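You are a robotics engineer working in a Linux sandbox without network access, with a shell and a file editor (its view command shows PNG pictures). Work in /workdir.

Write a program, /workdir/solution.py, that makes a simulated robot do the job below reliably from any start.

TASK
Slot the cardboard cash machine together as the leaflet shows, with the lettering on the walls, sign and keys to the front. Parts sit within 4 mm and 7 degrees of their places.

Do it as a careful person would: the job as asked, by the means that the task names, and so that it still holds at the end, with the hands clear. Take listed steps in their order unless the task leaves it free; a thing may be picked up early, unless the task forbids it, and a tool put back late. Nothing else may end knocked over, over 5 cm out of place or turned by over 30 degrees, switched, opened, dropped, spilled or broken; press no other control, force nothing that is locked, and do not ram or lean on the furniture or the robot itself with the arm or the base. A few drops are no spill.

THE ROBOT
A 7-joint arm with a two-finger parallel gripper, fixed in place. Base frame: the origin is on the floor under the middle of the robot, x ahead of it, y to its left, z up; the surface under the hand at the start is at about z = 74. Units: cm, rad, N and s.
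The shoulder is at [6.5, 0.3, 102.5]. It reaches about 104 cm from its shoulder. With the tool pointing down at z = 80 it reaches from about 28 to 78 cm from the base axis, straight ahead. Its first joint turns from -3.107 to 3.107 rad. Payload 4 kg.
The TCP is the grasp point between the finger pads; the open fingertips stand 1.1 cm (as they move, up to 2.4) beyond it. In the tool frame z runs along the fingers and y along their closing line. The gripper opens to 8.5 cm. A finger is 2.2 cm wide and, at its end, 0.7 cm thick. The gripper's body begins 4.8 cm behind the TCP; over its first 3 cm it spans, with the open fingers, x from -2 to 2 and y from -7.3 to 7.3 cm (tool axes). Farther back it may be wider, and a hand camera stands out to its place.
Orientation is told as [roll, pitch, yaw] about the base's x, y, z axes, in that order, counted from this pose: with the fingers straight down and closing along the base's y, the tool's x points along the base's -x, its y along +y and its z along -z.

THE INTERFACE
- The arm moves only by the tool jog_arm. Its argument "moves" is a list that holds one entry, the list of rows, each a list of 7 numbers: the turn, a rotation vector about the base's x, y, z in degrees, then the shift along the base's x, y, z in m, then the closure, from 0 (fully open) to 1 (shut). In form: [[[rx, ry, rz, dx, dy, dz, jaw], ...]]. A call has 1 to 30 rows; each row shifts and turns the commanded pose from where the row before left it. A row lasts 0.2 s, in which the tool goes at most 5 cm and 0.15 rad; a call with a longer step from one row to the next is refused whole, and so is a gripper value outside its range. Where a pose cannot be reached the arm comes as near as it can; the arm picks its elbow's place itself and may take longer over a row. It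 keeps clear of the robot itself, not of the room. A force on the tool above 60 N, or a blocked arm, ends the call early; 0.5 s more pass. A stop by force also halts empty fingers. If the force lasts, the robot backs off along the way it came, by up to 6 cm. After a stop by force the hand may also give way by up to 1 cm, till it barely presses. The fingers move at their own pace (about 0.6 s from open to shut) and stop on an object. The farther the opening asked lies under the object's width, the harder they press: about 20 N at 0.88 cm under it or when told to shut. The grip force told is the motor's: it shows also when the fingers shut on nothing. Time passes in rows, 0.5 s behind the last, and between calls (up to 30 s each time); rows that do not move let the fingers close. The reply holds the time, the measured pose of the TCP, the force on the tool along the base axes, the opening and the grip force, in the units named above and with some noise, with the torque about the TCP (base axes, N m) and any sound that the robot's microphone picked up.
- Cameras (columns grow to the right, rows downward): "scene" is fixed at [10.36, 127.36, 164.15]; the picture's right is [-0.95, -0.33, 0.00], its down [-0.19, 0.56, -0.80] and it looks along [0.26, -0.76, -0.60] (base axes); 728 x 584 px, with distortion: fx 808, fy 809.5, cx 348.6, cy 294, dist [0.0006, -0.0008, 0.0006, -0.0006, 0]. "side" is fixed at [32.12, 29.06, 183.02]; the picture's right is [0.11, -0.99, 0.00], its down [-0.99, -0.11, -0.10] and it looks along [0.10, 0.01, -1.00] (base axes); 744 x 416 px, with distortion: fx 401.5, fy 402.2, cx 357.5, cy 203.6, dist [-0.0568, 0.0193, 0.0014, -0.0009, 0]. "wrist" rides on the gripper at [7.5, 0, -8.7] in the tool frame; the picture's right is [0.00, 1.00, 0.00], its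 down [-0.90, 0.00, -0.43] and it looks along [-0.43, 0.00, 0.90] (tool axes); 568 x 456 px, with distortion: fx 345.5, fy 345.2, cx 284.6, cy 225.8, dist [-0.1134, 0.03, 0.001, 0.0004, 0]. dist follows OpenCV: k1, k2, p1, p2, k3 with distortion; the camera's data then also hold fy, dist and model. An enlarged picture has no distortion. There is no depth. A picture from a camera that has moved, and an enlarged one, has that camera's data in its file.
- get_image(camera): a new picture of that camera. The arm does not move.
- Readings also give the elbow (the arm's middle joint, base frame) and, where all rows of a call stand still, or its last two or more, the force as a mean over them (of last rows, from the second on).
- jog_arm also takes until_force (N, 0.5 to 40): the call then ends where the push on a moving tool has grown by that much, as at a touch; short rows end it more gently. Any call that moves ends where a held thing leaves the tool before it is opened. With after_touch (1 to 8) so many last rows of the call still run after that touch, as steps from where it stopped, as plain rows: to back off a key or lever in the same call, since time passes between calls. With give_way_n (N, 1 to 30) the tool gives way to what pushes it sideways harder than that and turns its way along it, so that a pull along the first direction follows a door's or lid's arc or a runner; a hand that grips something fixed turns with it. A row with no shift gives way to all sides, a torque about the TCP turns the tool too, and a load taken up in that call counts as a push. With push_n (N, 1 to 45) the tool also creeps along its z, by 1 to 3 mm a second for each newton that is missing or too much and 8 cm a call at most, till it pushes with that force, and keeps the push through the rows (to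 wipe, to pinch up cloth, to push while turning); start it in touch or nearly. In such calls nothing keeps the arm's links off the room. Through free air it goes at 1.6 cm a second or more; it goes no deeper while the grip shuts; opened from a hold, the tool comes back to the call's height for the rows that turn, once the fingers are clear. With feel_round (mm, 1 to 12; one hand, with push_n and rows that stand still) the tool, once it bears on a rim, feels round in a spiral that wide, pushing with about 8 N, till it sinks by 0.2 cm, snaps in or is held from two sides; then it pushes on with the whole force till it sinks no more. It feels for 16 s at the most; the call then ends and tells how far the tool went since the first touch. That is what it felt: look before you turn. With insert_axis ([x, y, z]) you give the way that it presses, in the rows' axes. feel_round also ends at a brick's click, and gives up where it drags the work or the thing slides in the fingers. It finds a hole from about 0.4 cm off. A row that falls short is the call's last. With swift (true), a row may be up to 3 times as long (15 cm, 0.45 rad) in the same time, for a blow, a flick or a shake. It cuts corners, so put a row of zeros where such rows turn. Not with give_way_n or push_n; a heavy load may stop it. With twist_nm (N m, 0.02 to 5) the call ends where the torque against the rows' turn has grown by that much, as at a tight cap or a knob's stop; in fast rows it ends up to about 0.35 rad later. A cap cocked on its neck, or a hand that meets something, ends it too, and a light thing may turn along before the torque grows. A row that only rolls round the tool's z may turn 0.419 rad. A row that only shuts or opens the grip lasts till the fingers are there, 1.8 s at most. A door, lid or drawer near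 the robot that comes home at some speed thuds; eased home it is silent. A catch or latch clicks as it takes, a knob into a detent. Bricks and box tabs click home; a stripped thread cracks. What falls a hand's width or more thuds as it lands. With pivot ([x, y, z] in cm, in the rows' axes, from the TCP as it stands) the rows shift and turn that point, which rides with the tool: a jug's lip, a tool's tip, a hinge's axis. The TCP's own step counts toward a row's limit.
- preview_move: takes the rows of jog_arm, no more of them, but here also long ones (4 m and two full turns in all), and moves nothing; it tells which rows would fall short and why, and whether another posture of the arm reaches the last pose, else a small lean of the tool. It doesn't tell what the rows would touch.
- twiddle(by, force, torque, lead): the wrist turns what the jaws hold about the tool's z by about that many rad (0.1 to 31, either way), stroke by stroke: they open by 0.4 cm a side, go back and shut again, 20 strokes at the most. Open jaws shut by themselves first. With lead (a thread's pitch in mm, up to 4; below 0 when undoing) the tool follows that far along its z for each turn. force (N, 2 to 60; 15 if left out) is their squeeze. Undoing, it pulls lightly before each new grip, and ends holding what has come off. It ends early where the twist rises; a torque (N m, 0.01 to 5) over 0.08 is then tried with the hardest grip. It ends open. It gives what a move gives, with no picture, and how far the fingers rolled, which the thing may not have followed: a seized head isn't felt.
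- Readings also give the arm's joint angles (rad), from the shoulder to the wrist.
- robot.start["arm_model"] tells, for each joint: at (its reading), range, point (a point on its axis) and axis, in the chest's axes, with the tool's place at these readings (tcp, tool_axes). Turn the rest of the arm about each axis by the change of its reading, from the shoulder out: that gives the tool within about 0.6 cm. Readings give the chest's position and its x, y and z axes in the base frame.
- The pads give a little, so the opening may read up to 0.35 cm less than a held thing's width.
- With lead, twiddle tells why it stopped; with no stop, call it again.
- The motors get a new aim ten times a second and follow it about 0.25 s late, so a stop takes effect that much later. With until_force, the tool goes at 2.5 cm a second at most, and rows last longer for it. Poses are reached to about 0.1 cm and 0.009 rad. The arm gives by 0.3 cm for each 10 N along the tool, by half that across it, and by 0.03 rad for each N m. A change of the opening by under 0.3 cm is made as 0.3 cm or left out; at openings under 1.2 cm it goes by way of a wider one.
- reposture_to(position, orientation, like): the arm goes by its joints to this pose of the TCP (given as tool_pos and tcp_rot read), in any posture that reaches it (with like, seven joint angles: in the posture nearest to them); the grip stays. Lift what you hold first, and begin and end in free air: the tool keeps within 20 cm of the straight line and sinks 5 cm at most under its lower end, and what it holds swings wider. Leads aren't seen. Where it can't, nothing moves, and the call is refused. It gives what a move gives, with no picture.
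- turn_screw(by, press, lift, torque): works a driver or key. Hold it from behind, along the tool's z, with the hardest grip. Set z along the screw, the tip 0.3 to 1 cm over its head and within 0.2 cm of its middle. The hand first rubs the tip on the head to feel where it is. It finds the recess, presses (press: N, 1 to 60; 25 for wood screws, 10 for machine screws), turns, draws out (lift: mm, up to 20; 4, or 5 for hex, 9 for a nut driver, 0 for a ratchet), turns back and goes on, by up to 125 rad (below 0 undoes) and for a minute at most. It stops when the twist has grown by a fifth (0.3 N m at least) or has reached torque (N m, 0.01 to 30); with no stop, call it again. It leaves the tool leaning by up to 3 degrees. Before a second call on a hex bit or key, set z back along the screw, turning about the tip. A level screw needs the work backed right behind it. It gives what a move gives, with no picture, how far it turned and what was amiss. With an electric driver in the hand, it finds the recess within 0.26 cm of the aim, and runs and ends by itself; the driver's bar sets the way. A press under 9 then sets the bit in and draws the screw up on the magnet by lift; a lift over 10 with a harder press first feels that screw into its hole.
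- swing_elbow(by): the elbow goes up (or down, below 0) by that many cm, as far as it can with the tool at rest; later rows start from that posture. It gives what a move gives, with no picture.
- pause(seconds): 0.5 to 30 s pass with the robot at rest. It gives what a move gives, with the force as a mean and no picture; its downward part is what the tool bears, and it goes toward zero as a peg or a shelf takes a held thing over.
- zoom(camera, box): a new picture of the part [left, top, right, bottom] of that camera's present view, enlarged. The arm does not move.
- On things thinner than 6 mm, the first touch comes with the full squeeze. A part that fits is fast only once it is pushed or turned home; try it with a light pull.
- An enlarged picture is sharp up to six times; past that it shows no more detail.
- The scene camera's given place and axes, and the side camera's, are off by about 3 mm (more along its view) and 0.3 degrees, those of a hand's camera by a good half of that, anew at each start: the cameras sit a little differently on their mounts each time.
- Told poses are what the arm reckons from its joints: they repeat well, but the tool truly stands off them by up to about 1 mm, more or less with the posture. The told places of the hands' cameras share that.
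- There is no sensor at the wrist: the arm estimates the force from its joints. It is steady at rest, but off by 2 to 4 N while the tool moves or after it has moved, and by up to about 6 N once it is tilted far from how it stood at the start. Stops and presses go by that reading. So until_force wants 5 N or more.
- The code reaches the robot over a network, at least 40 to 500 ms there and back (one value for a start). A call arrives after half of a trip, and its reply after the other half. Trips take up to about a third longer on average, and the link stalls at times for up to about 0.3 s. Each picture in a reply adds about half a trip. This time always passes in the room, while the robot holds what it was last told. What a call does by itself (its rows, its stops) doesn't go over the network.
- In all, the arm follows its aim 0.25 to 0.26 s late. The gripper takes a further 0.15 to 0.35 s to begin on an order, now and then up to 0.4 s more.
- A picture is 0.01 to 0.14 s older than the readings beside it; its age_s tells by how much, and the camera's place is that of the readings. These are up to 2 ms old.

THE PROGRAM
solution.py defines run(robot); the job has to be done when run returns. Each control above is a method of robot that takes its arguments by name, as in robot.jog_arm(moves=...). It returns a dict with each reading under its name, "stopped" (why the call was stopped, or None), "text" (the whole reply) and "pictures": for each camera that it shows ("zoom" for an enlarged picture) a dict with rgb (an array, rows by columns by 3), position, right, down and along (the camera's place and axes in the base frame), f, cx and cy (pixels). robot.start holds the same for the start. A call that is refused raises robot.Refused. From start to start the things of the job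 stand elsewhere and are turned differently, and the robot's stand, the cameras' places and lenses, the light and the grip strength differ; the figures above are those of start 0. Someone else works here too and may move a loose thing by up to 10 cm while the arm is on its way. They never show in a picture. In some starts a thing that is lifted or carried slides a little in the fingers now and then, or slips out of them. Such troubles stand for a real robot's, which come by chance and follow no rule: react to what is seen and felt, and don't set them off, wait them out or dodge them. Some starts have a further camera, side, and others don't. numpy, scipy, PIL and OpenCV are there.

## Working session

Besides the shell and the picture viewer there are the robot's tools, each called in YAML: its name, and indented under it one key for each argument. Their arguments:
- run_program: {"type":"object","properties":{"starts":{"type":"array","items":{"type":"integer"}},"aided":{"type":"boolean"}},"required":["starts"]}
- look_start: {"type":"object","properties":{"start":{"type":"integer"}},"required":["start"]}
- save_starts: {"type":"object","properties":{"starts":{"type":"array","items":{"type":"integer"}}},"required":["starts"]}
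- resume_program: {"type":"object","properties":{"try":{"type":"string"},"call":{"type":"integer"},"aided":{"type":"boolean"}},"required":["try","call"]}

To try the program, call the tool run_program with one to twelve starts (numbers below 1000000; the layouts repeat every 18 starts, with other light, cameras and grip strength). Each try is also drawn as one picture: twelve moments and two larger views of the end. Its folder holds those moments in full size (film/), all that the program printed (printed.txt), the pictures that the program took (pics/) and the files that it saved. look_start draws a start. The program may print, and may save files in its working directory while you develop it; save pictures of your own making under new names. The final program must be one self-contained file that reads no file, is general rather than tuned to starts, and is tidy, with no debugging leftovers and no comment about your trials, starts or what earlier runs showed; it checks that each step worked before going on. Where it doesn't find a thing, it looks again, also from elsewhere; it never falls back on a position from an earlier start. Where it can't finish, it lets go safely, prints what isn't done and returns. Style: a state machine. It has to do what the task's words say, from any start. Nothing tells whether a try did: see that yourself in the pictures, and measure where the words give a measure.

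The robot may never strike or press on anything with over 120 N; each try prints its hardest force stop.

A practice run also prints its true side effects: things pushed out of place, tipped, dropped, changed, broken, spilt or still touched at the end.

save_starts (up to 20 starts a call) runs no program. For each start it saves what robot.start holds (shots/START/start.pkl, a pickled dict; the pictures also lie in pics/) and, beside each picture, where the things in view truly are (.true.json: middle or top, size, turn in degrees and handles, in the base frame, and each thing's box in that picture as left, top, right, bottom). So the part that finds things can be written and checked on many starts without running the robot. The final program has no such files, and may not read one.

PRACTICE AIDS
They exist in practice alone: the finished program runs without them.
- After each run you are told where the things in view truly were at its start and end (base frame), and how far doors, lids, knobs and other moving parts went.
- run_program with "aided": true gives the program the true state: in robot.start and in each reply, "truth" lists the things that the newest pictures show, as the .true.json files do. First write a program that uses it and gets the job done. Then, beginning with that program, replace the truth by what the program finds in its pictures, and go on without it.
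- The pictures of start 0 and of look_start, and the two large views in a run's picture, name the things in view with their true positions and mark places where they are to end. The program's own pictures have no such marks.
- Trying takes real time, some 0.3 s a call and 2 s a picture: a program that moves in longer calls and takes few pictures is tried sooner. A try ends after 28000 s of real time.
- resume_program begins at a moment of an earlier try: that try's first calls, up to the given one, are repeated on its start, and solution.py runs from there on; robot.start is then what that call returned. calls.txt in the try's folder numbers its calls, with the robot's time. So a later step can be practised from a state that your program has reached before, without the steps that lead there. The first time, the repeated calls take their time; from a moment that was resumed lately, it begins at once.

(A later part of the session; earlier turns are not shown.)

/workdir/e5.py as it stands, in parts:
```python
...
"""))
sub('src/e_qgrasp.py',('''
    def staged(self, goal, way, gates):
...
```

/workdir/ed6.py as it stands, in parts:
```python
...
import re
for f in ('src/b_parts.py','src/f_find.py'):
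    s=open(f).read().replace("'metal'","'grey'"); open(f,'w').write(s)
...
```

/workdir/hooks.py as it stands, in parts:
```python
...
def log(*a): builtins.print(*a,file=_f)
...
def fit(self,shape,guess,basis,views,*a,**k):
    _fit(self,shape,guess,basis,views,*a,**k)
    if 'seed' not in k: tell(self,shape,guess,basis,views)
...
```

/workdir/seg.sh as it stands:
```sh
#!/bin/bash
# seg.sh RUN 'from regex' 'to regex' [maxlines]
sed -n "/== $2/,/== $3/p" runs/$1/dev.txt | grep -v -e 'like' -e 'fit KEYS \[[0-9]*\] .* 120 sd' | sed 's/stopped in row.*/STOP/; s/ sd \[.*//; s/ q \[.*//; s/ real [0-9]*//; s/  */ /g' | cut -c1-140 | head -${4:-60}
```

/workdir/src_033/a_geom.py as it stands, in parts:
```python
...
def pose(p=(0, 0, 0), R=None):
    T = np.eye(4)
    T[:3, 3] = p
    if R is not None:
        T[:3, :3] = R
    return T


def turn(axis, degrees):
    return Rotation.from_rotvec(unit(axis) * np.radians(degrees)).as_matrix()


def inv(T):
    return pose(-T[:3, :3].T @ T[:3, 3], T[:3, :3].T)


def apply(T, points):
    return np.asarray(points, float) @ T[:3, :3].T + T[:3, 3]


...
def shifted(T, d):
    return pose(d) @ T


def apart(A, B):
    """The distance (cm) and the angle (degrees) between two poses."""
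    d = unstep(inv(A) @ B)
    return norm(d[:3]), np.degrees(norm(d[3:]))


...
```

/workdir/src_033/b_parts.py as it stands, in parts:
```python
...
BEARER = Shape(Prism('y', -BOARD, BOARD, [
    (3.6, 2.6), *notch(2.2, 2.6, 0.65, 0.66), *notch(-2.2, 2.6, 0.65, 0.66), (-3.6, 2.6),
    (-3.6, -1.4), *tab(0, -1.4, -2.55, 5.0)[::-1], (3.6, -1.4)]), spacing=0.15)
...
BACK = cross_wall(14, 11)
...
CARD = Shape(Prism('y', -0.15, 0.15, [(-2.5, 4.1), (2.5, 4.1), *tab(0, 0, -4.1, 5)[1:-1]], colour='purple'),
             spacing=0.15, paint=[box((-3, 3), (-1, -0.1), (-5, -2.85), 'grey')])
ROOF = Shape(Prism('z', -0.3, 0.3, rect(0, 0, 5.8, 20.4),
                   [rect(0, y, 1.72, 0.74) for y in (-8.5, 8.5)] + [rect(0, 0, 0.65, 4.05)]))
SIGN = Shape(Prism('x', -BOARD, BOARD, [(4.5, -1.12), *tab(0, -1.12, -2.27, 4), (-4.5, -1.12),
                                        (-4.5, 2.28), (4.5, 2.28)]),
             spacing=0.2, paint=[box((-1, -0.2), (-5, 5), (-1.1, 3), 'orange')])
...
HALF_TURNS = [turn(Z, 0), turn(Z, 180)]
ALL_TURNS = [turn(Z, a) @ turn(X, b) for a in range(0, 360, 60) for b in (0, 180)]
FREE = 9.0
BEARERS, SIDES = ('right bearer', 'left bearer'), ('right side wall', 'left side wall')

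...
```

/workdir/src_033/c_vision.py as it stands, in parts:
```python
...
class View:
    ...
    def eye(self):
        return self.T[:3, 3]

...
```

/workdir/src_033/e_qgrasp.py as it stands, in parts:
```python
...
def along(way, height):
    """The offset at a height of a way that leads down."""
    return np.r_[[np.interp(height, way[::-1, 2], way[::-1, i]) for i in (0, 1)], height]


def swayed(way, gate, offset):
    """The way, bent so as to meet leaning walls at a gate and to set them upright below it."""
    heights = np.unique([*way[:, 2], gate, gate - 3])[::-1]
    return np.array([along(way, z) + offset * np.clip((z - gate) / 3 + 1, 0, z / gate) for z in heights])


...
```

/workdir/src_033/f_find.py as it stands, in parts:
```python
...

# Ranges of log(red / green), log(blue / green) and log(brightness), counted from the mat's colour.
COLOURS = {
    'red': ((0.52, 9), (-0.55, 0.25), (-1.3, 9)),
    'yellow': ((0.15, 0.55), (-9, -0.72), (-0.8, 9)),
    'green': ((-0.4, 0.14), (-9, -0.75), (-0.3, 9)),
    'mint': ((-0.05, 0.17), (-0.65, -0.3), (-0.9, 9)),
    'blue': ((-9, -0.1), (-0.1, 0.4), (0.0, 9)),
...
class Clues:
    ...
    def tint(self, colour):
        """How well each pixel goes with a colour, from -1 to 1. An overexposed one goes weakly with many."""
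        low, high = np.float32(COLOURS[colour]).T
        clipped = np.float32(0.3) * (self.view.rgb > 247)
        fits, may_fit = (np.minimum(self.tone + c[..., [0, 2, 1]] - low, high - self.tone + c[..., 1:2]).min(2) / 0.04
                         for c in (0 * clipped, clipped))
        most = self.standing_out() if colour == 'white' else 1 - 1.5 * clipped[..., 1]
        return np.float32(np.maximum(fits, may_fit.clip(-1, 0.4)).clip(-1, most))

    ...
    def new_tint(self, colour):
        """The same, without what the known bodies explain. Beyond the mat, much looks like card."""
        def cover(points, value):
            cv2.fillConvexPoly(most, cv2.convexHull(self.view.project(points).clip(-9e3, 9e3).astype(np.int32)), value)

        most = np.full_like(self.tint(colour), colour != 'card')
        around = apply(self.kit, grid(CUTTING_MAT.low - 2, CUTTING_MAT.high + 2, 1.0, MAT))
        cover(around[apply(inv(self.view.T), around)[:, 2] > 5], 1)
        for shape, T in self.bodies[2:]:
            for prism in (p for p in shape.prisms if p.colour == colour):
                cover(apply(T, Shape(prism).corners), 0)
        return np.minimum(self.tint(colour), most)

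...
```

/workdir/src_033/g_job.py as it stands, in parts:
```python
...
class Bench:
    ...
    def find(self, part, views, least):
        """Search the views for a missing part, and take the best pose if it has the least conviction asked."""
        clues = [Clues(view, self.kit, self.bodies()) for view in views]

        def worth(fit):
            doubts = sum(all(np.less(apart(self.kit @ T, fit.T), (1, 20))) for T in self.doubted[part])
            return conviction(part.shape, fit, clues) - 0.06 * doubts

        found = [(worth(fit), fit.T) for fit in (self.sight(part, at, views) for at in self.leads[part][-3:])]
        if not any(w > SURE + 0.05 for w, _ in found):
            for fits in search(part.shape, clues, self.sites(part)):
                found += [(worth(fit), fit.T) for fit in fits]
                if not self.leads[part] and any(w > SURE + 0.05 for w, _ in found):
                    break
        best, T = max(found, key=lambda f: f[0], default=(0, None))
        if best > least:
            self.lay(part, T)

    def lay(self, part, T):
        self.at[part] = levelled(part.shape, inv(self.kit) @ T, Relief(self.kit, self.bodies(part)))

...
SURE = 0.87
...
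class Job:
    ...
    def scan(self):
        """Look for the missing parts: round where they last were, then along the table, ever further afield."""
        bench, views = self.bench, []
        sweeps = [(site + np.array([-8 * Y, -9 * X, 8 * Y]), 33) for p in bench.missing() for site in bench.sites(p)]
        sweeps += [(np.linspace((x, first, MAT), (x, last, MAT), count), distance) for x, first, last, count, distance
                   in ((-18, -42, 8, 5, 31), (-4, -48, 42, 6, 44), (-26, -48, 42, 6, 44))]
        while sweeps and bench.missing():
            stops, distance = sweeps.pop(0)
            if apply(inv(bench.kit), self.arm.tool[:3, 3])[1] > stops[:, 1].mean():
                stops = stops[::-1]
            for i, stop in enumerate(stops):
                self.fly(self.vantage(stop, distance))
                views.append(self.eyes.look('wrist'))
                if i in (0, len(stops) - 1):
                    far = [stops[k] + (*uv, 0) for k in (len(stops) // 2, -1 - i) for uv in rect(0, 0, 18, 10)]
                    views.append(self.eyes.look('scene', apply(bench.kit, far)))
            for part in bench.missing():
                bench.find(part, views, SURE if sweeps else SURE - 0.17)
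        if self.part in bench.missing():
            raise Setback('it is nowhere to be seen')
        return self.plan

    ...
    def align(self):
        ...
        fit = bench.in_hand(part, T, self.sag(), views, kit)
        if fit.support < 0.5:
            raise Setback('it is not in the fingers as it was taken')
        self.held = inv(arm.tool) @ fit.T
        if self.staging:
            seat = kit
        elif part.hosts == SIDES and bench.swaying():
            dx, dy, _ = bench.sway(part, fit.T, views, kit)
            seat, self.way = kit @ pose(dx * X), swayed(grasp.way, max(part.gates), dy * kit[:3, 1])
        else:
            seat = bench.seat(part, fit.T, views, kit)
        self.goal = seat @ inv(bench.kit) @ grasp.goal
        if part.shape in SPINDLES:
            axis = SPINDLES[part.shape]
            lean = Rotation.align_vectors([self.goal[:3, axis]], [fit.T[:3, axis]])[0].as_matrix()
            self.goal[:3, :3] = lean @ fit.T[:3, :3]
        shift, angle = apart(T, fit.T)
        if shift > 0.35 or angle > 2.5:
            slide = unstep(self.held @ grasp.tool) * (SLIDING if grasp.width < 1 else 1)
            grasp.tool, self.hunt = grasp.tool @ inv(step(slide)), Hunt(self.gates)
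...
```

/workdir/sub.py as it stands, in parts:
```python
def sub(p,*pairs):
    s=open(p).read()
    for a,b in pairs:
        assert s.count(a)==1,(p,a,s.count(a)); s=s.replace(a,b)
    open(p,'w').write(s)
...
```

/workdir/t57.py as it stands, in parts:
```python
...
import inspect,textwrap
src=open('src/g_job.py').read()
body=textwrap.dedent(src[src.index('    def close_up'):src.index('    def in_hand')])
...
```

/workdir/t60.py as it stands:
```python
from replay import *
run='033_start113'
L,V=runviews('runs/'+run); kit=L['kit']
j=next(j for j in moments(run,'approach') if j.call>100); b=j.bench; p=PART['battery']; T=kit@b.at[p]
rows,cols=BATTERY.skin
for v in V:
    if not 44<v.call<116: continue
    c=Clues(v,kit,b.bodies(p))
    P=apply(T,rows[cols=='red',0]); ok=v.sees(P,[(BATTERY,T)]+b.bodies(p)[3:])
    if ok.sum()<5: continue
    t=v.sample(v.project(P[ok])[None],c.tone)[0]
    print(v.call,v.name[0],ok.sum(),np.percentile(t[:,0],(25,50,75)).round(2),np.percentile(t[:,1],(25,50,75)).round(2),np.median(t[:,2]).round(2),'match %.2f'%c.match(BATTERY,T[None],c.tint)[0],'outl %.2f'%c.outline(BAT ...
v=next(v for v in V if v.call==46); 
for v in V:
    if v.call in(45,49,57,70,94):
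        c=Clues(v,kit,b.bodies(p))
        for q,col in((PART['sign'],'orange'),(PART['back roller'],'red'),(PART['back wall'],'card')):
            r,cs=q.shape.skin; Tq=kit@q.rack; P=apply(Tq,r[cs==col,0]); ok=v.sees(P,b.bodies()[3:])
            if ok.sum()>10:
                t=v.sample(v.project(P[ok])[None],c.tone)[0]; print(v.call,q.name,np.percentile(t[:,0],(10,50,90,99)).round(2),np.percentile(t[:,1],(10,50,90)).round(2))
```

```bash
cd /workdir; export OMP_NUM_THREADS=1; cat > ed7.py <<'EOF'
from sub import *
sub('src/f_find.py',
("""# Ranges of log(red / green), log(blue / green) and log(brightness), counted from the mat's colour.
""","""# Ranges of log(red / green), log(blue / green) and log(brightness), counted from the mat's colour.
# Red has two sets of them: it turns toward orange in the light that card throws back.
"""),
("""    'red': ((0.52, 9), (-0.55, 0.25), (-1.3, 9)),
""","""    'red': ((0.52, 9), (-0.55, 0.25), (-1.3, 9), (0.62, 9), (-0.78, 0.25), (-1.3, 9)),
"""),
("""        low, high = np.float32(COLOURS[colour]).T
        clipped = np.float32(0.3) * (self.view.rgb > 247)
        fits, may_fit = (np.minimum(self.tone + c[..., [0, 2, 1]] - low, high - self.tone + c[..., 1:2]).min(2) / 0.04
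                         for c in (0 * clipped, clipped))
""","""        ranges = np.float32(COLOURS[colour]).reshape(-1, 3, 2).transpose(0, 2, 1)
        clipped = np.float32(0.3) * (self.view.rgb > 247)
        fits, may_fit = (np.max([np.minimum(self.tone + c[..., [0, 2, 1]] - low, high - self.tone + c[..., 1:2]).min(2)
                                 for low, high in ranges], 0) / 0.04 for c in (0 * clipped, clipped))
"""),
("""            for prism in (p for p in shape.prisms if p.colour == colour):
""","""            for prism in (p for p in shape.prisms if p.colour == colour or (shape, colour) == (SIGN, 'red')):
"""))
sub('src/e_qgrasp.py',
("""def swayed(way, gate, offset):
    \"\"\"The way, bent so as to meet leaning walls at a gate and to set them upright below it.\"\"\"
    heights = np.unique([*way[:, 2], gate, gate - 3])[::-1]
    return np.array([along(way, z) + offset * np.clip((z - gate) / 3 + 1, 0, z / gate) for z in heights])
""","""def swayed(way, gate, offset, fade):
    \"\"\"The way, bent so as to meet a gate that is off its place, and back in line so much further down.\"\"\"
    heights = np.unique([*way[:, 2], gate, gate - fade])[::-1]
    return np.array([along(way, z) + offset * np.clip((z - gate) / fade + 1, 0, z / gate) for z in heights])
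"""))
sub('src/g_job.py',
("""swayed(grasp.way, max(part.gates), dy * kit[:3, 1])
        else:
            seat = bench.seat(part, fit.T, views, kit)
""","""swayed(grasp.way, max(part.gates), dy * kit[:3, 1], 3)
        else:
            seat = bench.seat(part, fit.T, views, kit)
        if part.shape is CARD and not self.staging:
            aside = np.clip(apply(inv(bench.kit) @ seat @ inv(part.place @ inv(part.place)), part.place[:3, 3])[1]
                            - part.place[1, 3], -0.18, 0.18) * kit[:3, 1]
            seat, self.way = shifted(seat, -aside), swayed(grasp.way, max(part.gates), aside, 1.4)
"""),
("""                bench.find(part, views, SURE if sweeps else SURE - 0.17)
""","""                bench.find(part, views, SURE if sweeps else SURE - 0.17 - 0.05 * min(self.setbacks[part], 4))
"""))
EOF
python ed7.py; grep -n "part.shape is CARD and not" -B10 -A8 src/g_job.py; cat replay.py | head -60
```

```text
619-        if fit.support < 0.5:
620-            raise Setback('it is not in the fingers as it was taken')
621-        self.held = inv(arm.tool) @ fit.T
622-        if self.staging:
623-            seat = kit
624-        elif part.hosts == SIDES and bench.swaying():
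625-            dx, dy, _ = bench.sway(part, fit.T, views, kit)
626-            seat, self.way = kit @ pose(dx * X), swayed(grasp.way, max(part.gates), dy * kit[:3, 1], 3)
627-        else:
628-            seat = bench.seat(part, fit.T, views, kit)
629:        if part.shape is CARD and not self.staging:
630-            aside = np.clip(apply(inv(bench.kit) @ seat @ inv(part.place @ inv(part.place)), part.place[:3, 3])[1]
631-                            - part.place[1, 3], -0.18, 0.18) * kit[:3, 1]
632-            seat, self.way = shifted(seat, -aside), swayed(grasp.way, max(part.gates), aside, 1.4)
633-        self.goal = seat @ inv(bench.kit) @ grasp.goal
634-        if part.shape in SPINDLES:
635-            axis = SPINDLES[part.shape]
636-            lean = Rotation.align_vectors([self.goal[:3, axis]], [fit.T[:3, axis]])[0].as_matrix()
637-            self.goal[:3, :3] = lean @ fit.T[:3, :3]
from dev import *
import io,zlib,sys
def restore(data):
    class U(pickle.Unpickler):
        def persistent_load(self,i): return {'part':lambda:PART[i[1]],'robot':lambda:None,'none':lambda:None,'rack':lambda:PART[i[1]].rack,'class':lambda:globals()[i[1]]}[i[0]]()
    j=U(io.BytesIO(zlib.decompress(data))).load(); b=j.bench
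    if not hasattr(b,'leads'):
        b.fitted=set(b.fitted); b.leads=defaultdict(list,{p:v[::-1] if isinstance(v,list) else [v] for p,v in b.lost.items()}); b.doubted=defaultdict(list)
        j.shunned=defaultdict(list); j.setbacks=Counter(); j.inspected=True; j.__dict__.pop('staging')
        if j.grasp: j.grasp.gates=None; j.way=j.grasp.way
    return j
def moments(run,state,parts=None,first=False):
    """job at the beginning of each such state, with eyes that give the recorded views"""
    d='runs/'+run; L=pickle.load(open(d+'/log.pkl','rb'))
    files=sorted(f for f in glob.glob(d+'/pics/*.png') if not os.path.basename(f).startswith('000')); files.sort(key=lambda f:int(os.path.basename(f).split('_')[0]))
    S=L['states']; done=set()
    for k,(call,label,data) in enumerate(S):
        name,st=label.split(':')
        if st!=state or (parts and not any(p in name if p!='card' else p==name for p in parts)) or (first and label in done): continue
        done.add(label)
        end=S[k+1][0] if k+1<len(S) else 1e9
        ms=[(f,m) for f,m in zip(files,L['views']) if call<m['call']<=end]
        if not ms: continue
        j=restore(data); j.views=[]; j.call=call; j.run_name=run
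        for f,m in ms:
            v=View(picture(f)); v.T=m['T'].copy(); v.name=m['name']; v.call=m['call']; v.file=f
            v.hand=[(hand(round(m['width'],1),m['name']!='wrist'),m['tool'])]+(j.arm.chain.limbs(m['joints']) if m['name']!='wrist' else [])
            j.views.append(v)
        m=ms[0][1]; j.arm.tool,j.arm.width,j.arm.joints=m['tool'],m['width'],m['joints']
        j.eyes.look=lambda name,points=None,j=j: next(v for v in j.views if v.name==name)
        j.old=[f for f in L['fits'] if f['calls'] and call<f['calls'][0]<=end]
        yield j
def fmt(a): return '['+' '.join(f'{x:5.2f}' for x in a)+']'
```

```bash
cd /workdir; export OMP_NUM_THREADS=1; cat > ed8.py <<'EOF'
from sub import *
sub('src/g_job.py',
("""        else:
            seat = bench.seat(part, fit.T, views, kit)
        if part.shape is CARD and not self.staging:
            aside = np.clip(apply(inv(bench.kit) @ seat @ inv(part.place @ inv(part.place)), part.place[:3, 3])[1]
                            - part.place[1, 3], -0.18, 0.18) * kit[:3, 1]
            seat, self.way = shifted(seat, -aside), swayed(grasp.way, max(part.gates), aside, 1.4)
""","""        elif part.shape is CARD:  # It passes the deck, which has play, and goes on into the sleeve, which has none.
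            deck = bench.seat(part, fit.T, views, kit)
            aside = np.clip(apply(inv(bench.kit) @ deck - np.eye(4), part.place[:3, 3])[1], -0.18, 0.18) * kit[:3, 1]
            seat, self.way = shifted(deck, -aside), swayed(grasp.way, max(part.gates), aside, 1.4)
        else:
            seat = bench.seat(part, fit.T, views, kit)
"""))
EOF
python ed8.py; grep -n "def apply" -A4 src/a_geom.py; python build.py && python unused.py; python build.py dev limit=4800 patience=8; python t60.py 2>&1 | head -14; ./seg.sh 033_start115 'roof:plan' 'sign:plan' 400 | cut -c1-200 | grep -v "^ *fit\|^ *jog" | head -150
```

```text
58:def apply(T, points):
59-    return np.asarray(points, float) @ T[:3, :3].T + T[:3, 3]
60-
61-
62-def step(d):
2349 lines
2480 lines
45 w 168 [0.6  0.69 0.77] [-0.66 -0.62 -0.59] 0.25 match 0.19 outl 0.41
46 s 168 [0.71 0.93 1.  ] [-0.64 -0.61 -0.49] 0.42 match 0.44 outl 0.50
49 w 24 [0.34 0.36 0.39] [-0.35 -0.33 -0.3 ] 0.53 match -0.03 outl 0.50
52 w 156 [0.54 0.62 0.72] [-0.63 -0.59 -0.54] 0.26 match 0.17 outl 0.22
53 s 168 [0.72 0.94 0.99] [-0.65 -0.62 -0.51] 0.42 match 0.45 outl 0.51
70 s 168 [0.68 0.91 0.96] [-0.65 -0.61 -0.49] 0.38 match 0.43 outl 0.36
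77 w 168 [0.57 0.65 0.91] [-0.66 -0.62 -0.58] 0.19 match 0.21 outl 0.45
80 w 156 [0.56 0.6  0.67] [-0.65 -0.6  -0.55] 0.25 match 0.05 outl 0.33
83 w 168 [0.41 0.63 0.77] [-0.61 -0.58 -0.43] 0.25 match 0.16 outl 0.58
86 w 155 [0.41 0.69 1.03] [-0.64 -0.58 -0.46] 0.53 match 0.25 outl 0.24
90 s 168 [0.72 0.88 0.95] [-0.64 -0.6  -0.48] 0.39 match 0.44 outl 0.46
114 w 72 [0.87 0.95 1.02] [-0.69 -0.67 -0.66] 0.21 match 0.21 outl 0.56
115 s 96 [0.66 0.87 0.97] [-0.57 -0.5  -0.41] 0.46 match 0.20 outl 0.22
45 back roller [0.47 0.7  0.9  0.96] [-0.57 -0.4  -0.21]
== roof:plan call 396
 choose_grasp c2.99 w5.8 o6.8 r6.9 tcp[ 0.00 -0.04 1.43] z[ 0.00 -0.00 -1.00] cam[ 0.00 1.00 -0.00] 2s
== roof:approach call 396
 398 jog 18 t 631.0 [53.36, -9.93, 80.69] F [0.7, -1.5, 0.9] w 6.78 0.1
== roof:grip call 399
 400 jog 1 t 632.4 [53.25, -10.0, 80.32] F [1.2, -0.9, 0.3] w 6.78 0.1 1s 
 401 jog 5 un=7 t 634.1 [53.34, -9.89, 78.26] F [0.2, -2.2, 1.9] w 6.78 0.0 2s 
 402 jog 2 un=7 t 635.2 [53.24, -9.87, 77.71] F [0.4, -1.7, 0.5] w 6.78 0.1 1s 
 403 jog 1 t 636.6 [53.25, -9.87, 77.72] F [0.3, -2.0, 0.9] w 5.79 19.4 2s 
 404 jog 2 t 637.7 off [-11.48 -29.01 -12.70] rot [0.35 0.12 0.01] F [0.9, -0.1, -1.1] w 5.79 18.9 2s 
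== roof:carry call 404
 406 jog 16 t 641.0 off [-1.88 -4.41 6.16] rot [-0.28 0.23 -0.10] F [-0.8, -1.7, 1.4] w 5.12 0.0
 407 pau se=1 t 642.7 off [-1.83 -4.40 6.16] rot [-0.40 0.12 -0.16] F [0.5, -2.3, 1.3] w 5.5 0.0
!! roof: it has slipped out of the fingers
== roof:recover call 407
 408 jog 4 t 644.6 [62.89, 14.69, 102.37] F [0.2, -2.4, -0.2] w 6.11 0.1 2s 
== roof:choose call 408 mem 325
== roof:scan call 408
 410 jog 15 t 648.5 [63.62, 6.65, 105.69] F [0.8, -1.0, 0.2] w 8.51 0.0
 414 jog 5 t 650.9 [54.54, 14.66, 105.72] F [0.4, -1.5, 0.2] w 8.51 0.0 2s 
 417 jog 5 t 653.1 [63.52, 22.62, 105.7] F [0.4, -1.8, -0.1] w 8.51 0.1 2s 
 find roof 5 [ -2.24 -12.49 5.10 -140.38 -12.53 -3.49] [(1.1, -2.2, -12.5, 5.1), (1.1, -2.2, -12.5, 5.1), (1.08, -2.2, -12.5, 5.1)] 46s
== roof:plan call 419
== roof:inspect call 419
 421 jog 15 t 687.4 [60.03, 20.45, 108.53] F [0.0, 0.6, 1.6] w 8.51 0.0
 424 jog 27 t 693.9 [59.77, 17.82, 108.68] F [-0.1, -0.6, 0.3] w 8.51 0.1
 427 jog 14 t 697.9 [61.33, 19.06, 108.64] F [0.3, -1.2, 0.7] w 8.51 0.0
== roof:choose call 429 mem 444
== roof:plan call 429
 choose_grasp None 0s
 choose_grasp c3.91 w5.8 o7.3 r6.9 tcp[ 0.00 -0.04 1.88] z[ 0.00 -0.00 -1.00] cam[ 0.00 -1.00 0.00] 1s
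 choose_grasp c3.91 w5.8 o7.3 r6.9 tcp[ 0.00 -0.04 1.88] z[ 0.00 -0.00 -1.00] cam[ 0.00 -1.00 0.00] 1s
 choose_grasp c3.91 w5.8 o7.3 r6.9 tcp[ 0.00 -0.04 1.88] z[ 0.00 -0.00 -1.00] cam[ 0.00 1.00 -0.00] 0s
 choose_grasp c3.91 w5.8 o7.3 r6.9 tcp[ 0.00 -0.04 1.88] z[ 0.00 -0.00 -1.00] cam[ 0.00 1.00 -0.00] 0s
 choose_grasp None 0s
 choose_grasp None 0s
 choose_grasp None 0s
 choose_grasp None 0s
 choose_grasp None 0s
 choose_grasp None 0s
 choose_grasp c4.24 w5.8 o7.3 r6.9 tcp[ 0.00 -0.04 1.88] z[ 0.00 -0.00 -1.00] cam[ 0.00 -1.00 0.00] 2s
 choose_grasp c4.24 w5.8 o7.3 r6.9 tcp[ 0.00 -0.04 1.88] z[ 0.00 -0.00 -1.00] cam[ 0.00 -1.00 0.00] 2s
 choose_grasp c4.24 w5.8 o7.3 r6.9 tcp[ 0.00 -0.04 1.88] z[ 0.00 -0.00 -1.00] cam[ 0.00 1.00 -0.00] 1s
 choose_grasp c4.24 w5.8 o7.3 r6.9 tcp[ 0.00 -0.04 1.88] z[ 0.00 -0.00 -1.00] cam[ 0.00 1.00 -0.00] 1s
 choose_grasp None 0s
 choose_grasp None 0s
 choose_grasp None 0s
 choose_grasp None 0s
 choose_grasp None 0s
 choose_grasp None 0s
 choose_grasp None 0s
 choose_grasp None 0s
 choose_grasp None 0s
 choose_grasp None 0s
 choose_grasp c4.24 w5.8 o7.3 r6.9 tcp[ 0.00 -0.04 1.88] z[ 0.00 -0.00 -1.00] cam[ 0.00 -1.00 0.00] 1s
 choose_grasp c4.24 w5.8 o7.3 r6.9 tcp[ 0.00 -0.04 1.88] z[ 0.00 -0.00 -1.00] cam[ 0.00 -1.00 0.00] 2s
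 choose_grasp c4.24 w5.8 o7.3 r6.9 tcp[ 0.00 -0.04 1.88] z[ 0.00 -0.00 -1.00] cam[ 0.00 1.00 -0.00] 1s
 choose_grasp c4.24 w5.8 o7.3 r6.9 tcp[ 0.00 -0.04 1.88] z[ 0.00 -0.00 -1.00] cam[ 0.00 1.00 -0.00] 2s
 choose_grasp None 0s
 choose_grasp None 0s
 choose_grasp None 0s
 choose_grasp None 0s
 choose_grasp None 0s
 choose_grasp None 0s
 choose_grasp None 0s
 choose_grasp None 0s
 choose_grasp None 0s
 choose_grasp None 0s
!! roof: there is no way to take hold of it
== roof:recover call 429
 430 jog 4 t 717.5 [61.33, 19.01, 112.56] F [0.7, -1.1, 0.2] w 8.51 0.1 15s 
== roof:choose call 430 mem 444
== roof:scan call 430
 432 jog 5 t 719.4 [63.52, 22.62, 105.74] F [1.5, -0.6, 1.3] w 8.51 0.0 2s 
 436 jog 6 t 722.0 [54.54, 14.68, 105.76] F [0.4, 0.0, 1.1] w 8.51 0.1 2s 
 439 jog 5 t 724.2 [63.55, 6.59, 105.7] F [1.1, -1.1, 0.6] w 8.51 0.0 2s 
 find roof 5 [ -2.24 -12.47 5.09 -140.32 -12.55 -3.44] [(1.1, -2.2, -12.5, 5.1), (0.67, 3.8, -0.0, 14.3), (0.57, 2.6, -5.1, 20.5)] 20s
== roof:plan call 441
== roof:inspect call 441
 443 jog 15 t 738.4 [59.93, 20.53, 108.62] F [0.9, -2.2, 0.1] w 8.51 0.0
 446 jog 26 t 744.7 [59.92, 17.68, 108.67] F [0.3, -0.9, 1.2] w 8.51 0.0
 449 jog 14 t 748.6 [61.39, 19.18, 108.61] F [0.5, -0.6, 1.3] w 8.51 0.1
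== roof:choose call 451 mem 444
== roof:plan call 451
 choose_grasp None 0s
 choose_grasp c3.91 w5.8 o7.3 r6.9 tcp[ 0.00 -0.04 1.88] z[ 0.00 -0.00 -1.00] cam[ 0.00 -1.00 0.00] 0s
 choose_grasp c3.91 w5.8 o7.3 r6.9 tcp[ 0.00 -0.04 1.88] z[ 0.00 -0.00 -1.00] cam[ 0.00 -1.00 0.00] 0s
 choose_grasp c3.91 w5.8 o7.3 r6.9 tcp[ 0.00 -0.04 1.88] z[ 0.00 -0.00 -1.00] cam[ 0.00 1.00 -0.00] 0s
 choose_grasp c3.91 w5.8 o7.3 r6.9 tcp[ 0.00 -0.04 1.88] z[ 0.00 -0.00 -1.00] cam[ 0.00 1.00 -0.00] 0s
 choose_grasp None 0s
 choose_grasp None 0s
 choose_grasp None 0s
 choose_grasp None 0s
 choose_grasp None 0s
 choose_grasp None 0s
 choose_grasp c4.24 w5.8 o7.3 r6.9 tcp[ 0.00 -0.04 1.88] z[ 0.00 -0.00 -1.00] cam[ 0.00 -1.00 0.00] 1s
 choose_grasp c4.24 w5.8 o7.3 r6.9 tcp[ 0.00 -0.04 1.88] z[ 0.00 -0.00 -1.00] cam[ 0.00 -1.00 0.00] 1s
 choose_grasp c4.24 w5.8 o7.3 r6.9 tcp[ 0.00 -0.04 1.88] z[ 0.00 -0.00 -1.00] cam[ 0.00 1.00 -0.00] 1s
 choose_grasp c4.24 w5.8 o7.3 r6.9 tcp[ 0.00 -0.04 1.88] z[ 0.00 -0.00 -1.00] cam[ 0.00 1.00 -0.00] 1s
 choose_grasp None 0s
 choose_grasp None 0s
 choose_grasp None 0s
 choose_grasp None 0s
 choose_grasp None 0s
 choose_grasp None 0s
 choose_grasp None 0s
 choose_grasp None 0s
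 choose_grasp None 0s
 choose_grasp None 0s
 choose_grasp c4.24 w5.8 o7.3 r6.9 tcp[ 0.00 -0.04 1.88] z[ 0.00 -0.00 -1.00] cam[ 0.00 -1.00 0.00] 1s
 choose_grasp c4.24 w5.8 o7.3 r6.9 tcp[ 0.00 -0.04 1.88] z[ 0.00 -0.00 -1.00] cam[ 0.00 -1.00 0.00] 1s
 choose_grasp c4.24 w5.8 o7.3 r6.9 tcp[ 0.00 -0.04 1.88] z[ 0.00 -0.00 -1.00] cam[ 0.00 1.00 -0.00] 1s
 choose_grasp c4.24 w5.8 o7.3 r6.9 tcp[ 0.00 -0.04 1.88] z[ 0.00 -0.00 -1.00] cam[ 0.00 1.00 -0.00] 1s
 choose_grasp None 0s
 choose_grasp None 0s
 choose_grasp None 0s
 choose_grasp None 0s
 choose_grasp None 0s
 choose_grasp None 0s
 choose_grasp None 0s
 choose_grasp None 0s
 choose_grasp None 0s
 choose_grasp None 0s
!! roof: there is no way to take hold of it
== roof:recover call 451
 452 jog 4 t 767.3 [61.42, 19.11, 112.56] F [0.1, -0.6, 1.0] w 8.51 0.0 15s 
== roof:choose call 452 mem 444
== roof:scan call 452
 454 jog 4 t 769.8 [63.55, 22.67, 105.83] F [0.3, -1.0, 0.7] w 8.51 0.1 2s 
 458 jog 5 t 772.4 [54.57, 14.56, 105.69] F [0.4, -0.8, 0.9] w 8.51 0.2 2s 
 461 jog 6 t 775.5 [63.51, 6.73, 105.72] F [0.1, -1.7, -0.2] w 8.51 0.0 3s 
 find roof 5 [ -2.23 -12.49 5.10 -140.32 -12.46 -3.55] [(1.09, -2.2, -12.5, 5.1), (1.09, -2.2, -12.5, 5.1), (0.66, 3.5, -0.4, 14.2)] 24s
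== roof:plan call 463
== roof:inspect call 463
 465 jog 15 t 788.8 [59.91, 20.58, 108.61] F [0.8, -1.6, 0.6] w 8.51 0.1
 468 jog 27 t 795.4 [59.88, 17.73, 108.58] F [0.6, -1.3, 0.5] w 8.51 0.0
 471 jog 15 t 799.7 [61.31, 19.01, 108.59] F [-0.2, -2.4, 0.1] w 8.51 0.0
== roof:choose call 473 mem 444
== roof:plan call 473
 choose_grasp None 0s
 choose_grasp c3.91 w5.8 o7.3 r6.9 tcp[ 0.00 -0.04 1.88] z[ 0.00 -0.00 -1.00] cam[ 0.00 -1.00 0.00] 0s
 choose_grasp c3.91 w5.8 o7.3 r6.9 tcp[ 0.00 -0.04 1.88] z[ 0.00 -0.00 -1.00] cam[ 0.00 -1.00 0.00] 0s
 choose_grasp c3.91 w5.8 o7.3 r6.9 tcp[ 0.00 -0.04 1.88] z[ 0.00 -0.00 -1.00] cam[ 0.00 1.00 -0.00] 0s
 choose_grasp c3.91 w5.8 o7.3 r6.9 tcp[ 0.00 -0.04 1.88] z[ 0.00 -0.00 -1.00] cam[ 0.00 1.00 -0.00] 0s
 choose_grasp None 0s
 choose_grasp None 0s
 choose_grasp None 0s
 choose_grasp None 0s
 choose_grasp None 0s
 choose_grasp None 0s
```

```bash
cd /workdir; ./seg.sh 033_start115 'roof:plan' 'sign:plan' 900 | cut -c1-200 | grep -v "^ *fit\|choose_grasp None" | uniq | sed -n '95,220p' | grep -v "jog" | head -80
```

```text
== roof:choose call 495 mem 447
== roof:plan call 495
 choose_grasp c3.09 w5.8 o6.8 r6.9 tcp[ 0.00 -0.48 0.72] z[ 0.00 0.50 -0.87] cam[0.00 0.87 0.50] 0s
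== roof:approach call 495
== roof:grip call 498
== roof:carry call 503
== roof:align call 507
== roof:insert call 509
== roof:release call 511
== roof:verify call 513
 seated roof [ 0.06 0.03 0.10 0.05 -0.49 -0.07]
== roof:choose call 515 mem 447
== sign:plan call 515
```

```bash
cd /workdir; ./seg.sh 033_start115 'roof:plan' 'sign:plan' 900 | cut -c1-200 | grep -v "^ *fit\|choose_grasp" | sed -n '62,110p'
```

```text
== roof:recover call 473
 474 jog 4 t 819.5 [61.35, 18.93, 112.56] F [-0.4, -1.5, 0.3] w 8.51 0.1 17s 
== roof:choose call 474 mem 444
== roof:scan call 474
 476 jog 5 t 821.4 [63.5, 22.73, 105.71] F [-0.4, -1.9, 1.1] w 8.51 0.2 2s 
 480 jog 6 t 824.0 [54.54, 14.64, 105.78] F [1.1, -1.0, 0.6] w 8.51 0.0 2s 
 483 jog 5 t 826.1 [63.59, 6.55, 105.68] F [-0.8, -0.8, 0.6] w 8.51 0.1 2s 
 find roof 5 [ -2.23 -12.48 5.08 3.99 57.16 -160.47] [(1.1, -2.2, -12.5, 5.1), (1.09, -2.2, -12.5, 5.1), (1.09, -2.2, -12.5, 5.1)] 38s
== roof:plan call 485
== roof:inspect call 485
 487 jog 15 t 861.1 [60.04, 20.44, 108.64] F [-0.3, -1.3, 1.5] w 8.51 0.1
 490 jog 26 t 867.5 [59.74, 17.83, 108.66] F [0.3, -1.1, 1.2] w 8.51 0.0
 493 jog 14 t 871.4 [61.33, 19.0, 108.64] F [1.0, -2.3, 0.0] w 8.51 0.1
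== roof:choose call 495 mem 447
== roof:plan call 495
== roof:approach call 495
 497 jog 18 t 886.4 [57.35, 5.91, 86.53] F [0.9, -1.3, 0.5] w 6.85 0.1
== roof:grip call 498
 499 jog 1 t 887.8 [57.24, 5.91, 86.08] F [0.4, -1.9, 2.6] w 6.85 0.2 1s 
 500 jog 7 un=7 t 889.9 [57.49, 6.32, 83.17] F [0.2, -1.6, 2.4] w 6.85 0.1 2s 
 501 jog 2 un=7 t 891.1 [57.61, 6.4, 82.52] F [0.2, -0.8, 0.1] w 6.85 0.0 1s 
 502 jog 1 t 892.5 [57.59, 6.38, 82.49] F [0.3, -0.8, 0.3] w 5.79 18.2 2s 
 503 jog 2 t 894.4 off [ -7.01 -12.39 -7.27] rot [ 4.61 57.08 -160.83] F [-0.7, -1.4, 0.6] w 5.79 18.0 3s 
== roof:carry call 503
 505 jog 30 t 901.5 off [-0.02 0.05 17.24] rot [ 0.25 0.15 -0.08] F [0.9, -3.0, 0.3] w 5.79 18.9
 506 jog 3 t 902.8 off [-0.06 0.07 11.33] rot [ 0.08 -0.15 -0.08] F [0.8, -1.4, 1.2] w 5.79 18.6 2s 
 507 jog 19 un=8 t 907.2 off [-0.00 0.08 2.14] rot [ 0.08 0.00 -0.10] F [1.0, 0.1, 1.1] w 5.79 18.3 6s 
== roof:align call 507
== roof:insert call 509
 510 jog 2 un=8 t 910.5 off [-0.04 -0.12 1.42] rot [-0.35 0.19 0.17] F [0.8, -0.9, 0.4] w 5.79 18.5 4s 
 511 jog 12 un=6 t 913.6 off [0.10 0.07 0.02] rot [ 0.05 -0.06 0.08] F [0.9, -1.6, 5.7] w 5.79 18.6 7s 
== roof:release call 511
 512 jog 1 t 915.2 off [0.08 0.06 0.02] rot [ 0.05 -0.06 0.08] F [1.6, -1.0, 1.0] w 6.91 0.0 5s 
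 513 jog 3 t 916.5 [64.96, 16.66, 94.93] F [1.4, 0.0, -1.6] w 6.91 0.2 1s 
== roof:verify call 513
 seated roof [ 0.06 0.03 0.10 0.05 -0.49 -0.07]
== roof:choose call 515 mem 447
== sign:plan call 515
```

```bash
cd /workdir; export OMP_NUM_THREADS=1; cat > ed8.py <<'EOF'
from sub import *
sub('src/g_job.py',
("""        best, T = max(found, key=lambda f: f[0], default=(0, None))
        if best > least:
            self.lay(part, T)
""","""        best, T = max(found, key=lambda f: f[0], default=(0, None))
        if best > least:
            last = self.kit @ (*self.leads[part], part.place)[0]
            alike = [T @ pose(R=R) for R in LOOK_ALIKES.get(part.shape, [np.eye(3)])]
            self.lay(part, min(alike, key=lambda T: apart(T, last)[1]))
"""))
sub('src/b_parts.py',
("""FREE = 9.0
""","""# Turns that cannot be told by looking. Such a part is taken to have turned as little as may be.
LOOK_ALIKES = {BEARER: HALF_TURNS, BACK: HALF_TURNS, ROOF: [H @ turn(X, a) for H in HALF_TURNS for a in (0, 180)]}
FREE = 9.0
"""))
EOF
python ed8.py; python build.py && python unused.py; python build.py dev limit=4800 patience=8; cat hooks.py | head -130
```

```text
2353 lines
2484 lines
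import resource,pickle,time,io,base64,zlib,traceback,builtins
np.set_printoptions(precision=2,suppress=True,linewidth=200,floatmode='fixed')
def show(T):
    d=unstep(T); return np.r_[d[:3],np.degrees(d[3:])]
LOG=dict(calls=0,views=[],fits=[],label='',t0=time.time(),states=[],sim=0,brief=[])
_f=open('dev.txt','w',buffering=1)
def log(*a): builtins.print(*a,file=_f)
def print(*a): builtins.print(*a); log('!!',*a)
JOB=[None]
def hook(robot):
    def wrap(name):
        f=getattr(robot,name)
        def g(**k):
            t=time.time(); LOG['calls']+=name!='preview_move' or COUNT_PREVIEW
            try: r=f(**k)
            except robot.Refused as e: log('   REFUSED',name,e); raise
            if 'tool_pos' in r:
                LOG['sim']=r['t']; j=JOB[0]; off=''
                if j is not None and j.held is not None and j.goal is not None:
                    j.arm.note(r); off=f"off {j.bench.kit[:3,:3].T@j.offset()} rot {np.degrees(j.bench.kit[:3,:3].T@Rotation.from_matrix((j.arm.tool@j.held@inv(j.goal))[:3,:3]).as_rotvec())}"
                log(f"   {LOG['calls']} {name[:3]}",len(k['moves'][0]) if 'moves' in k else '',*[f'{x[:2]}={k[x]}' for x in k if x not in('moves','position','orientation','like')],'t',r['t'],off or r['tool_pos'],'F',r['contact_force'],'w',r['gripper_width'],r['grip_force'],*(('q',np.round(r['joint angles'],1).tolist()) if len(k.get('moves',[[0]*9])[0])>8 and 'until_force' not in k else ()),f'{time.time()-t:.0f}s',(r['stopped'] or '')[:48],*[f'{x}:{r[x]}' for x in r if x not in KEYS0 and not x.startswith('stopped')])
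            elif name=='preview_move' and 'fall' in r['text']: log('   preview',len(k['moves'][0]),r['text'][:300])
            return r
        setattr(robot,name,g)
    for n in ('jog_arm','reposture_to','preview_move','zoom','get_image','swing_elbow','pause'): wrap(n)
COUNT_PREVIEW=True
KEYS0={'stopped','text','t','tool_pos','tcp_rot','contact_force','torque','gripper_width','grip_force','joint angles','elbow','chest position','chest axes','pictures',"joints allow a turn about the tool's z of",'mean force','hardest press of base, trunk or arm so far','stops so far'}

Fit.matches=[]
_peaks=Edges.peaks
def peaks(self,*a):
    self.last=_peaks(self,*a); return self.last
Edges.peaks=peaks
_settle=Fit.settle
def settle(self,sets,*a):
    r=_settle(self,sets,*a); self.matches=[(s.view,s.points,s.pixels+s.normals*s.last[0][:,None],s.normals,s.last[1]) for s in sets]; return r
Fit.settle=settle
_look=Eyes.look
def look(self,name,points=None):
    v=_look(self,name,points); v.call=LOG['calls']
    LOG['views'].append(dict(call=v.call,name=name,T=v.T,tool=self.arm.tool,width=self.arm.width,joints=self.arm.joints,label=LOG['label'])); return v
Eyes.look=look
SHAPES={id(v):k for k,v in list(globals().items()) if isinstance(v,Shape)}
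_fit=Fit.__init__
def fit(self,shape,guess,basis,views,*a,**k):
    _fit(self,shape,guess,basis,views,*a,**k)
    if 'seed' not in k: tell(self,shape,guess,basis,views)
_best=Fit.best
def best(*a):
    f=_best(*a); tell(f,*a[:4]); return f
Fit.best=best
def tell(self,shape,guess,basis,views):
    n=SHAPES.get(id(shape),'group'); calls=[getattr(v,'call',0) for v in views]
    if not LOG.get('quiet'):
        log('     fit',n,calls,show(inv(guess)@self.T),f'{self.support:.2f}/{self.merit:.2f}',self.count,'sd',norm(self.doubt[:3],axis=1))
        LOG['fits'].append(dict(name=n,guess=guess,basis=basis,T=self.T,calls=calls,viewT=[v.T for v in views],label=LOG['label'],support=self.support,matches=[(getattr(m[0],'call',0),m[0].project(apply(self.T,m[1])).astype(np.float32),m[4].astype(np.float32)) for m in self.matches]))
Fit.__init__=fit
def quiet(name,tell=None):
    f=globals()[name]
    def g(*a,**k):
        LOG['quiet']=True; t=time.time()
        try: r=f(*a,**k)
        finally: LOG['quiet']=False
        if tell: log('    ',name,tell(r,*a),f'{time.time()-t:.0f}s')
        return r
    globals()[name]=g
quiet('find_kit'); _find=Bench.find
def find(self,part,views,least):
    LOG['quiet']=True; t=time.time(); LOG['conv']=[]
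    try: _find(self,part,views,least)
    finally: LOG['quiet']=False
    log('     find',part.name,len(views),show(self.at[part]) if part in self.at else None,[(round(c,2),*(inv(self.kit)@T)[:3,3].round(1).tolist()) for c,T in sorted(LOG['conv'],key=lambda x:-x[0])[:3]],f'{time.time()-t:.0f}s')
Bench.find=find
_conv=conviction
def conviction(shape,fit,clues):
    r=float(_conv(shape,fit,clues)); LOG['conv'].append((r,fit.T)); return r
_sway=Bench.sway
def sway(self,*a):
    r=_sway(self,*a); log('     sway',r,np.degrees([self.at[w][1,2] for w in self.swaying()])); return r
Bench.sway=sway
quiet('choose_grasp',lambda g,*a:g and f"c{g.cost:.2f} w{g.width} o{g.opening:.1f} r{g.release:.1f} tcp{g.tool[:3,3]} z{g.tool[:3,2]} cam{g.tool[:3,0]}")
_like=likeness
def likeness(shape,fit,tints):
    r=_like(shape,fit,tints)
    if not LOG.get('quiet'): log(f'     like {r:.2f}')
    return r
class P(pickle.Pickler):
    def persistent_id(self,o):
        if isinstance(o,Part): return ('part',o.name)
        if o is JOB[0].robot: return ('robot',0)
        if isinstance(o,(Obstacles,Shape)): return ('none',0)
        if isinstance(o,np.ndarray):
            if o.size>20000: return ('none',0)
            for p in PARTS:
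                if o is p.rack: return ('rack',p.name)
        if isinstance(o,type) and globals().get(o.__name__) is o and o.__name__ in('Job','Arm','Eyes','Pilot','Bench','Chain','View','Grasp','Hunt'): return ('class',o.__name__)
def snapshot(j):
    b=io.BytesIO(); P(b,protocol=2).dump(j); return zlib.compress(b.getvalue())
def restore(data,robot):
    PART={p.name:p for p in PARTS}
    class U(pickle.Unpickler):
        def persistent_load(self,i): return {'part':lambda:PART[i[1]],'robot':lambda:robot,'none':lambda:None,'rack':lambda:PART[i[1]].rack,'class':lambda:globals()[i[1]]}[i[0]]()
    return U(io.BytesIO(zlib.decompress(data))).load()
class Halt(BaseException): pass
def trace(name):
    f=getattr(Job,name)
    def g(self):
        JOB[0]=self; LOG['label']=f'{self.part.name if self.part else ""}:{name}'
        if name=='choose' and len(self.bench.fitted)>=LOG.get('upto',99): raise Halt
        if time.time()-LOG['t0']>LOG.get('limit',1e9): raise Halt
        log(f"== {LOG['label']} call {LOG['calls']} real {time.time()-LOG['t0']:.0f}"+f' mem {resource.getrusage(0).ru_maxrss//1024}'*(name=='choose'))
        try: LOG['states'].append((LOG['calls'],LOG['label'],snapshot(self)))
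        except Exception as e: log('snapshot failed',e)
        if name=='choose': dump()
        try: r=f(self)
        except Exception as e:
            if not isinstance(e,Setback): log(traceback.format_exc()[-900:])
            raise
        if name=='verify' and self.part in self.bench.at: log('     seated',self.part.name,show(inv(self.part.place)@self.bench.at[self.part]))
        return r
    setattr(Job,name,g)
for n in [n for n in 'survey choose scan plan approach grip carry align align_again insert release verify recover finish set_down put_back inspect abandon'.split() if hasattr(Job,n)]: trace(n)
def dump(**k): pickle.dump({**LOG,**k},open('log.pkl','wb'))
def run(robot):
    hook(robot); LOG.update(OPTIONS)
    if 'state' in OPTIONS:
        j=restore(base64.b64decode(OPTIONS['state']),robot); state=getattr(j,OPTIONS['at']); LOG['calls']=OPTIONS['call']; LOG['state']=None
    else: j=Job(robot); state=j.survey
    JOB[0]=j
    try: j.run(state)
```

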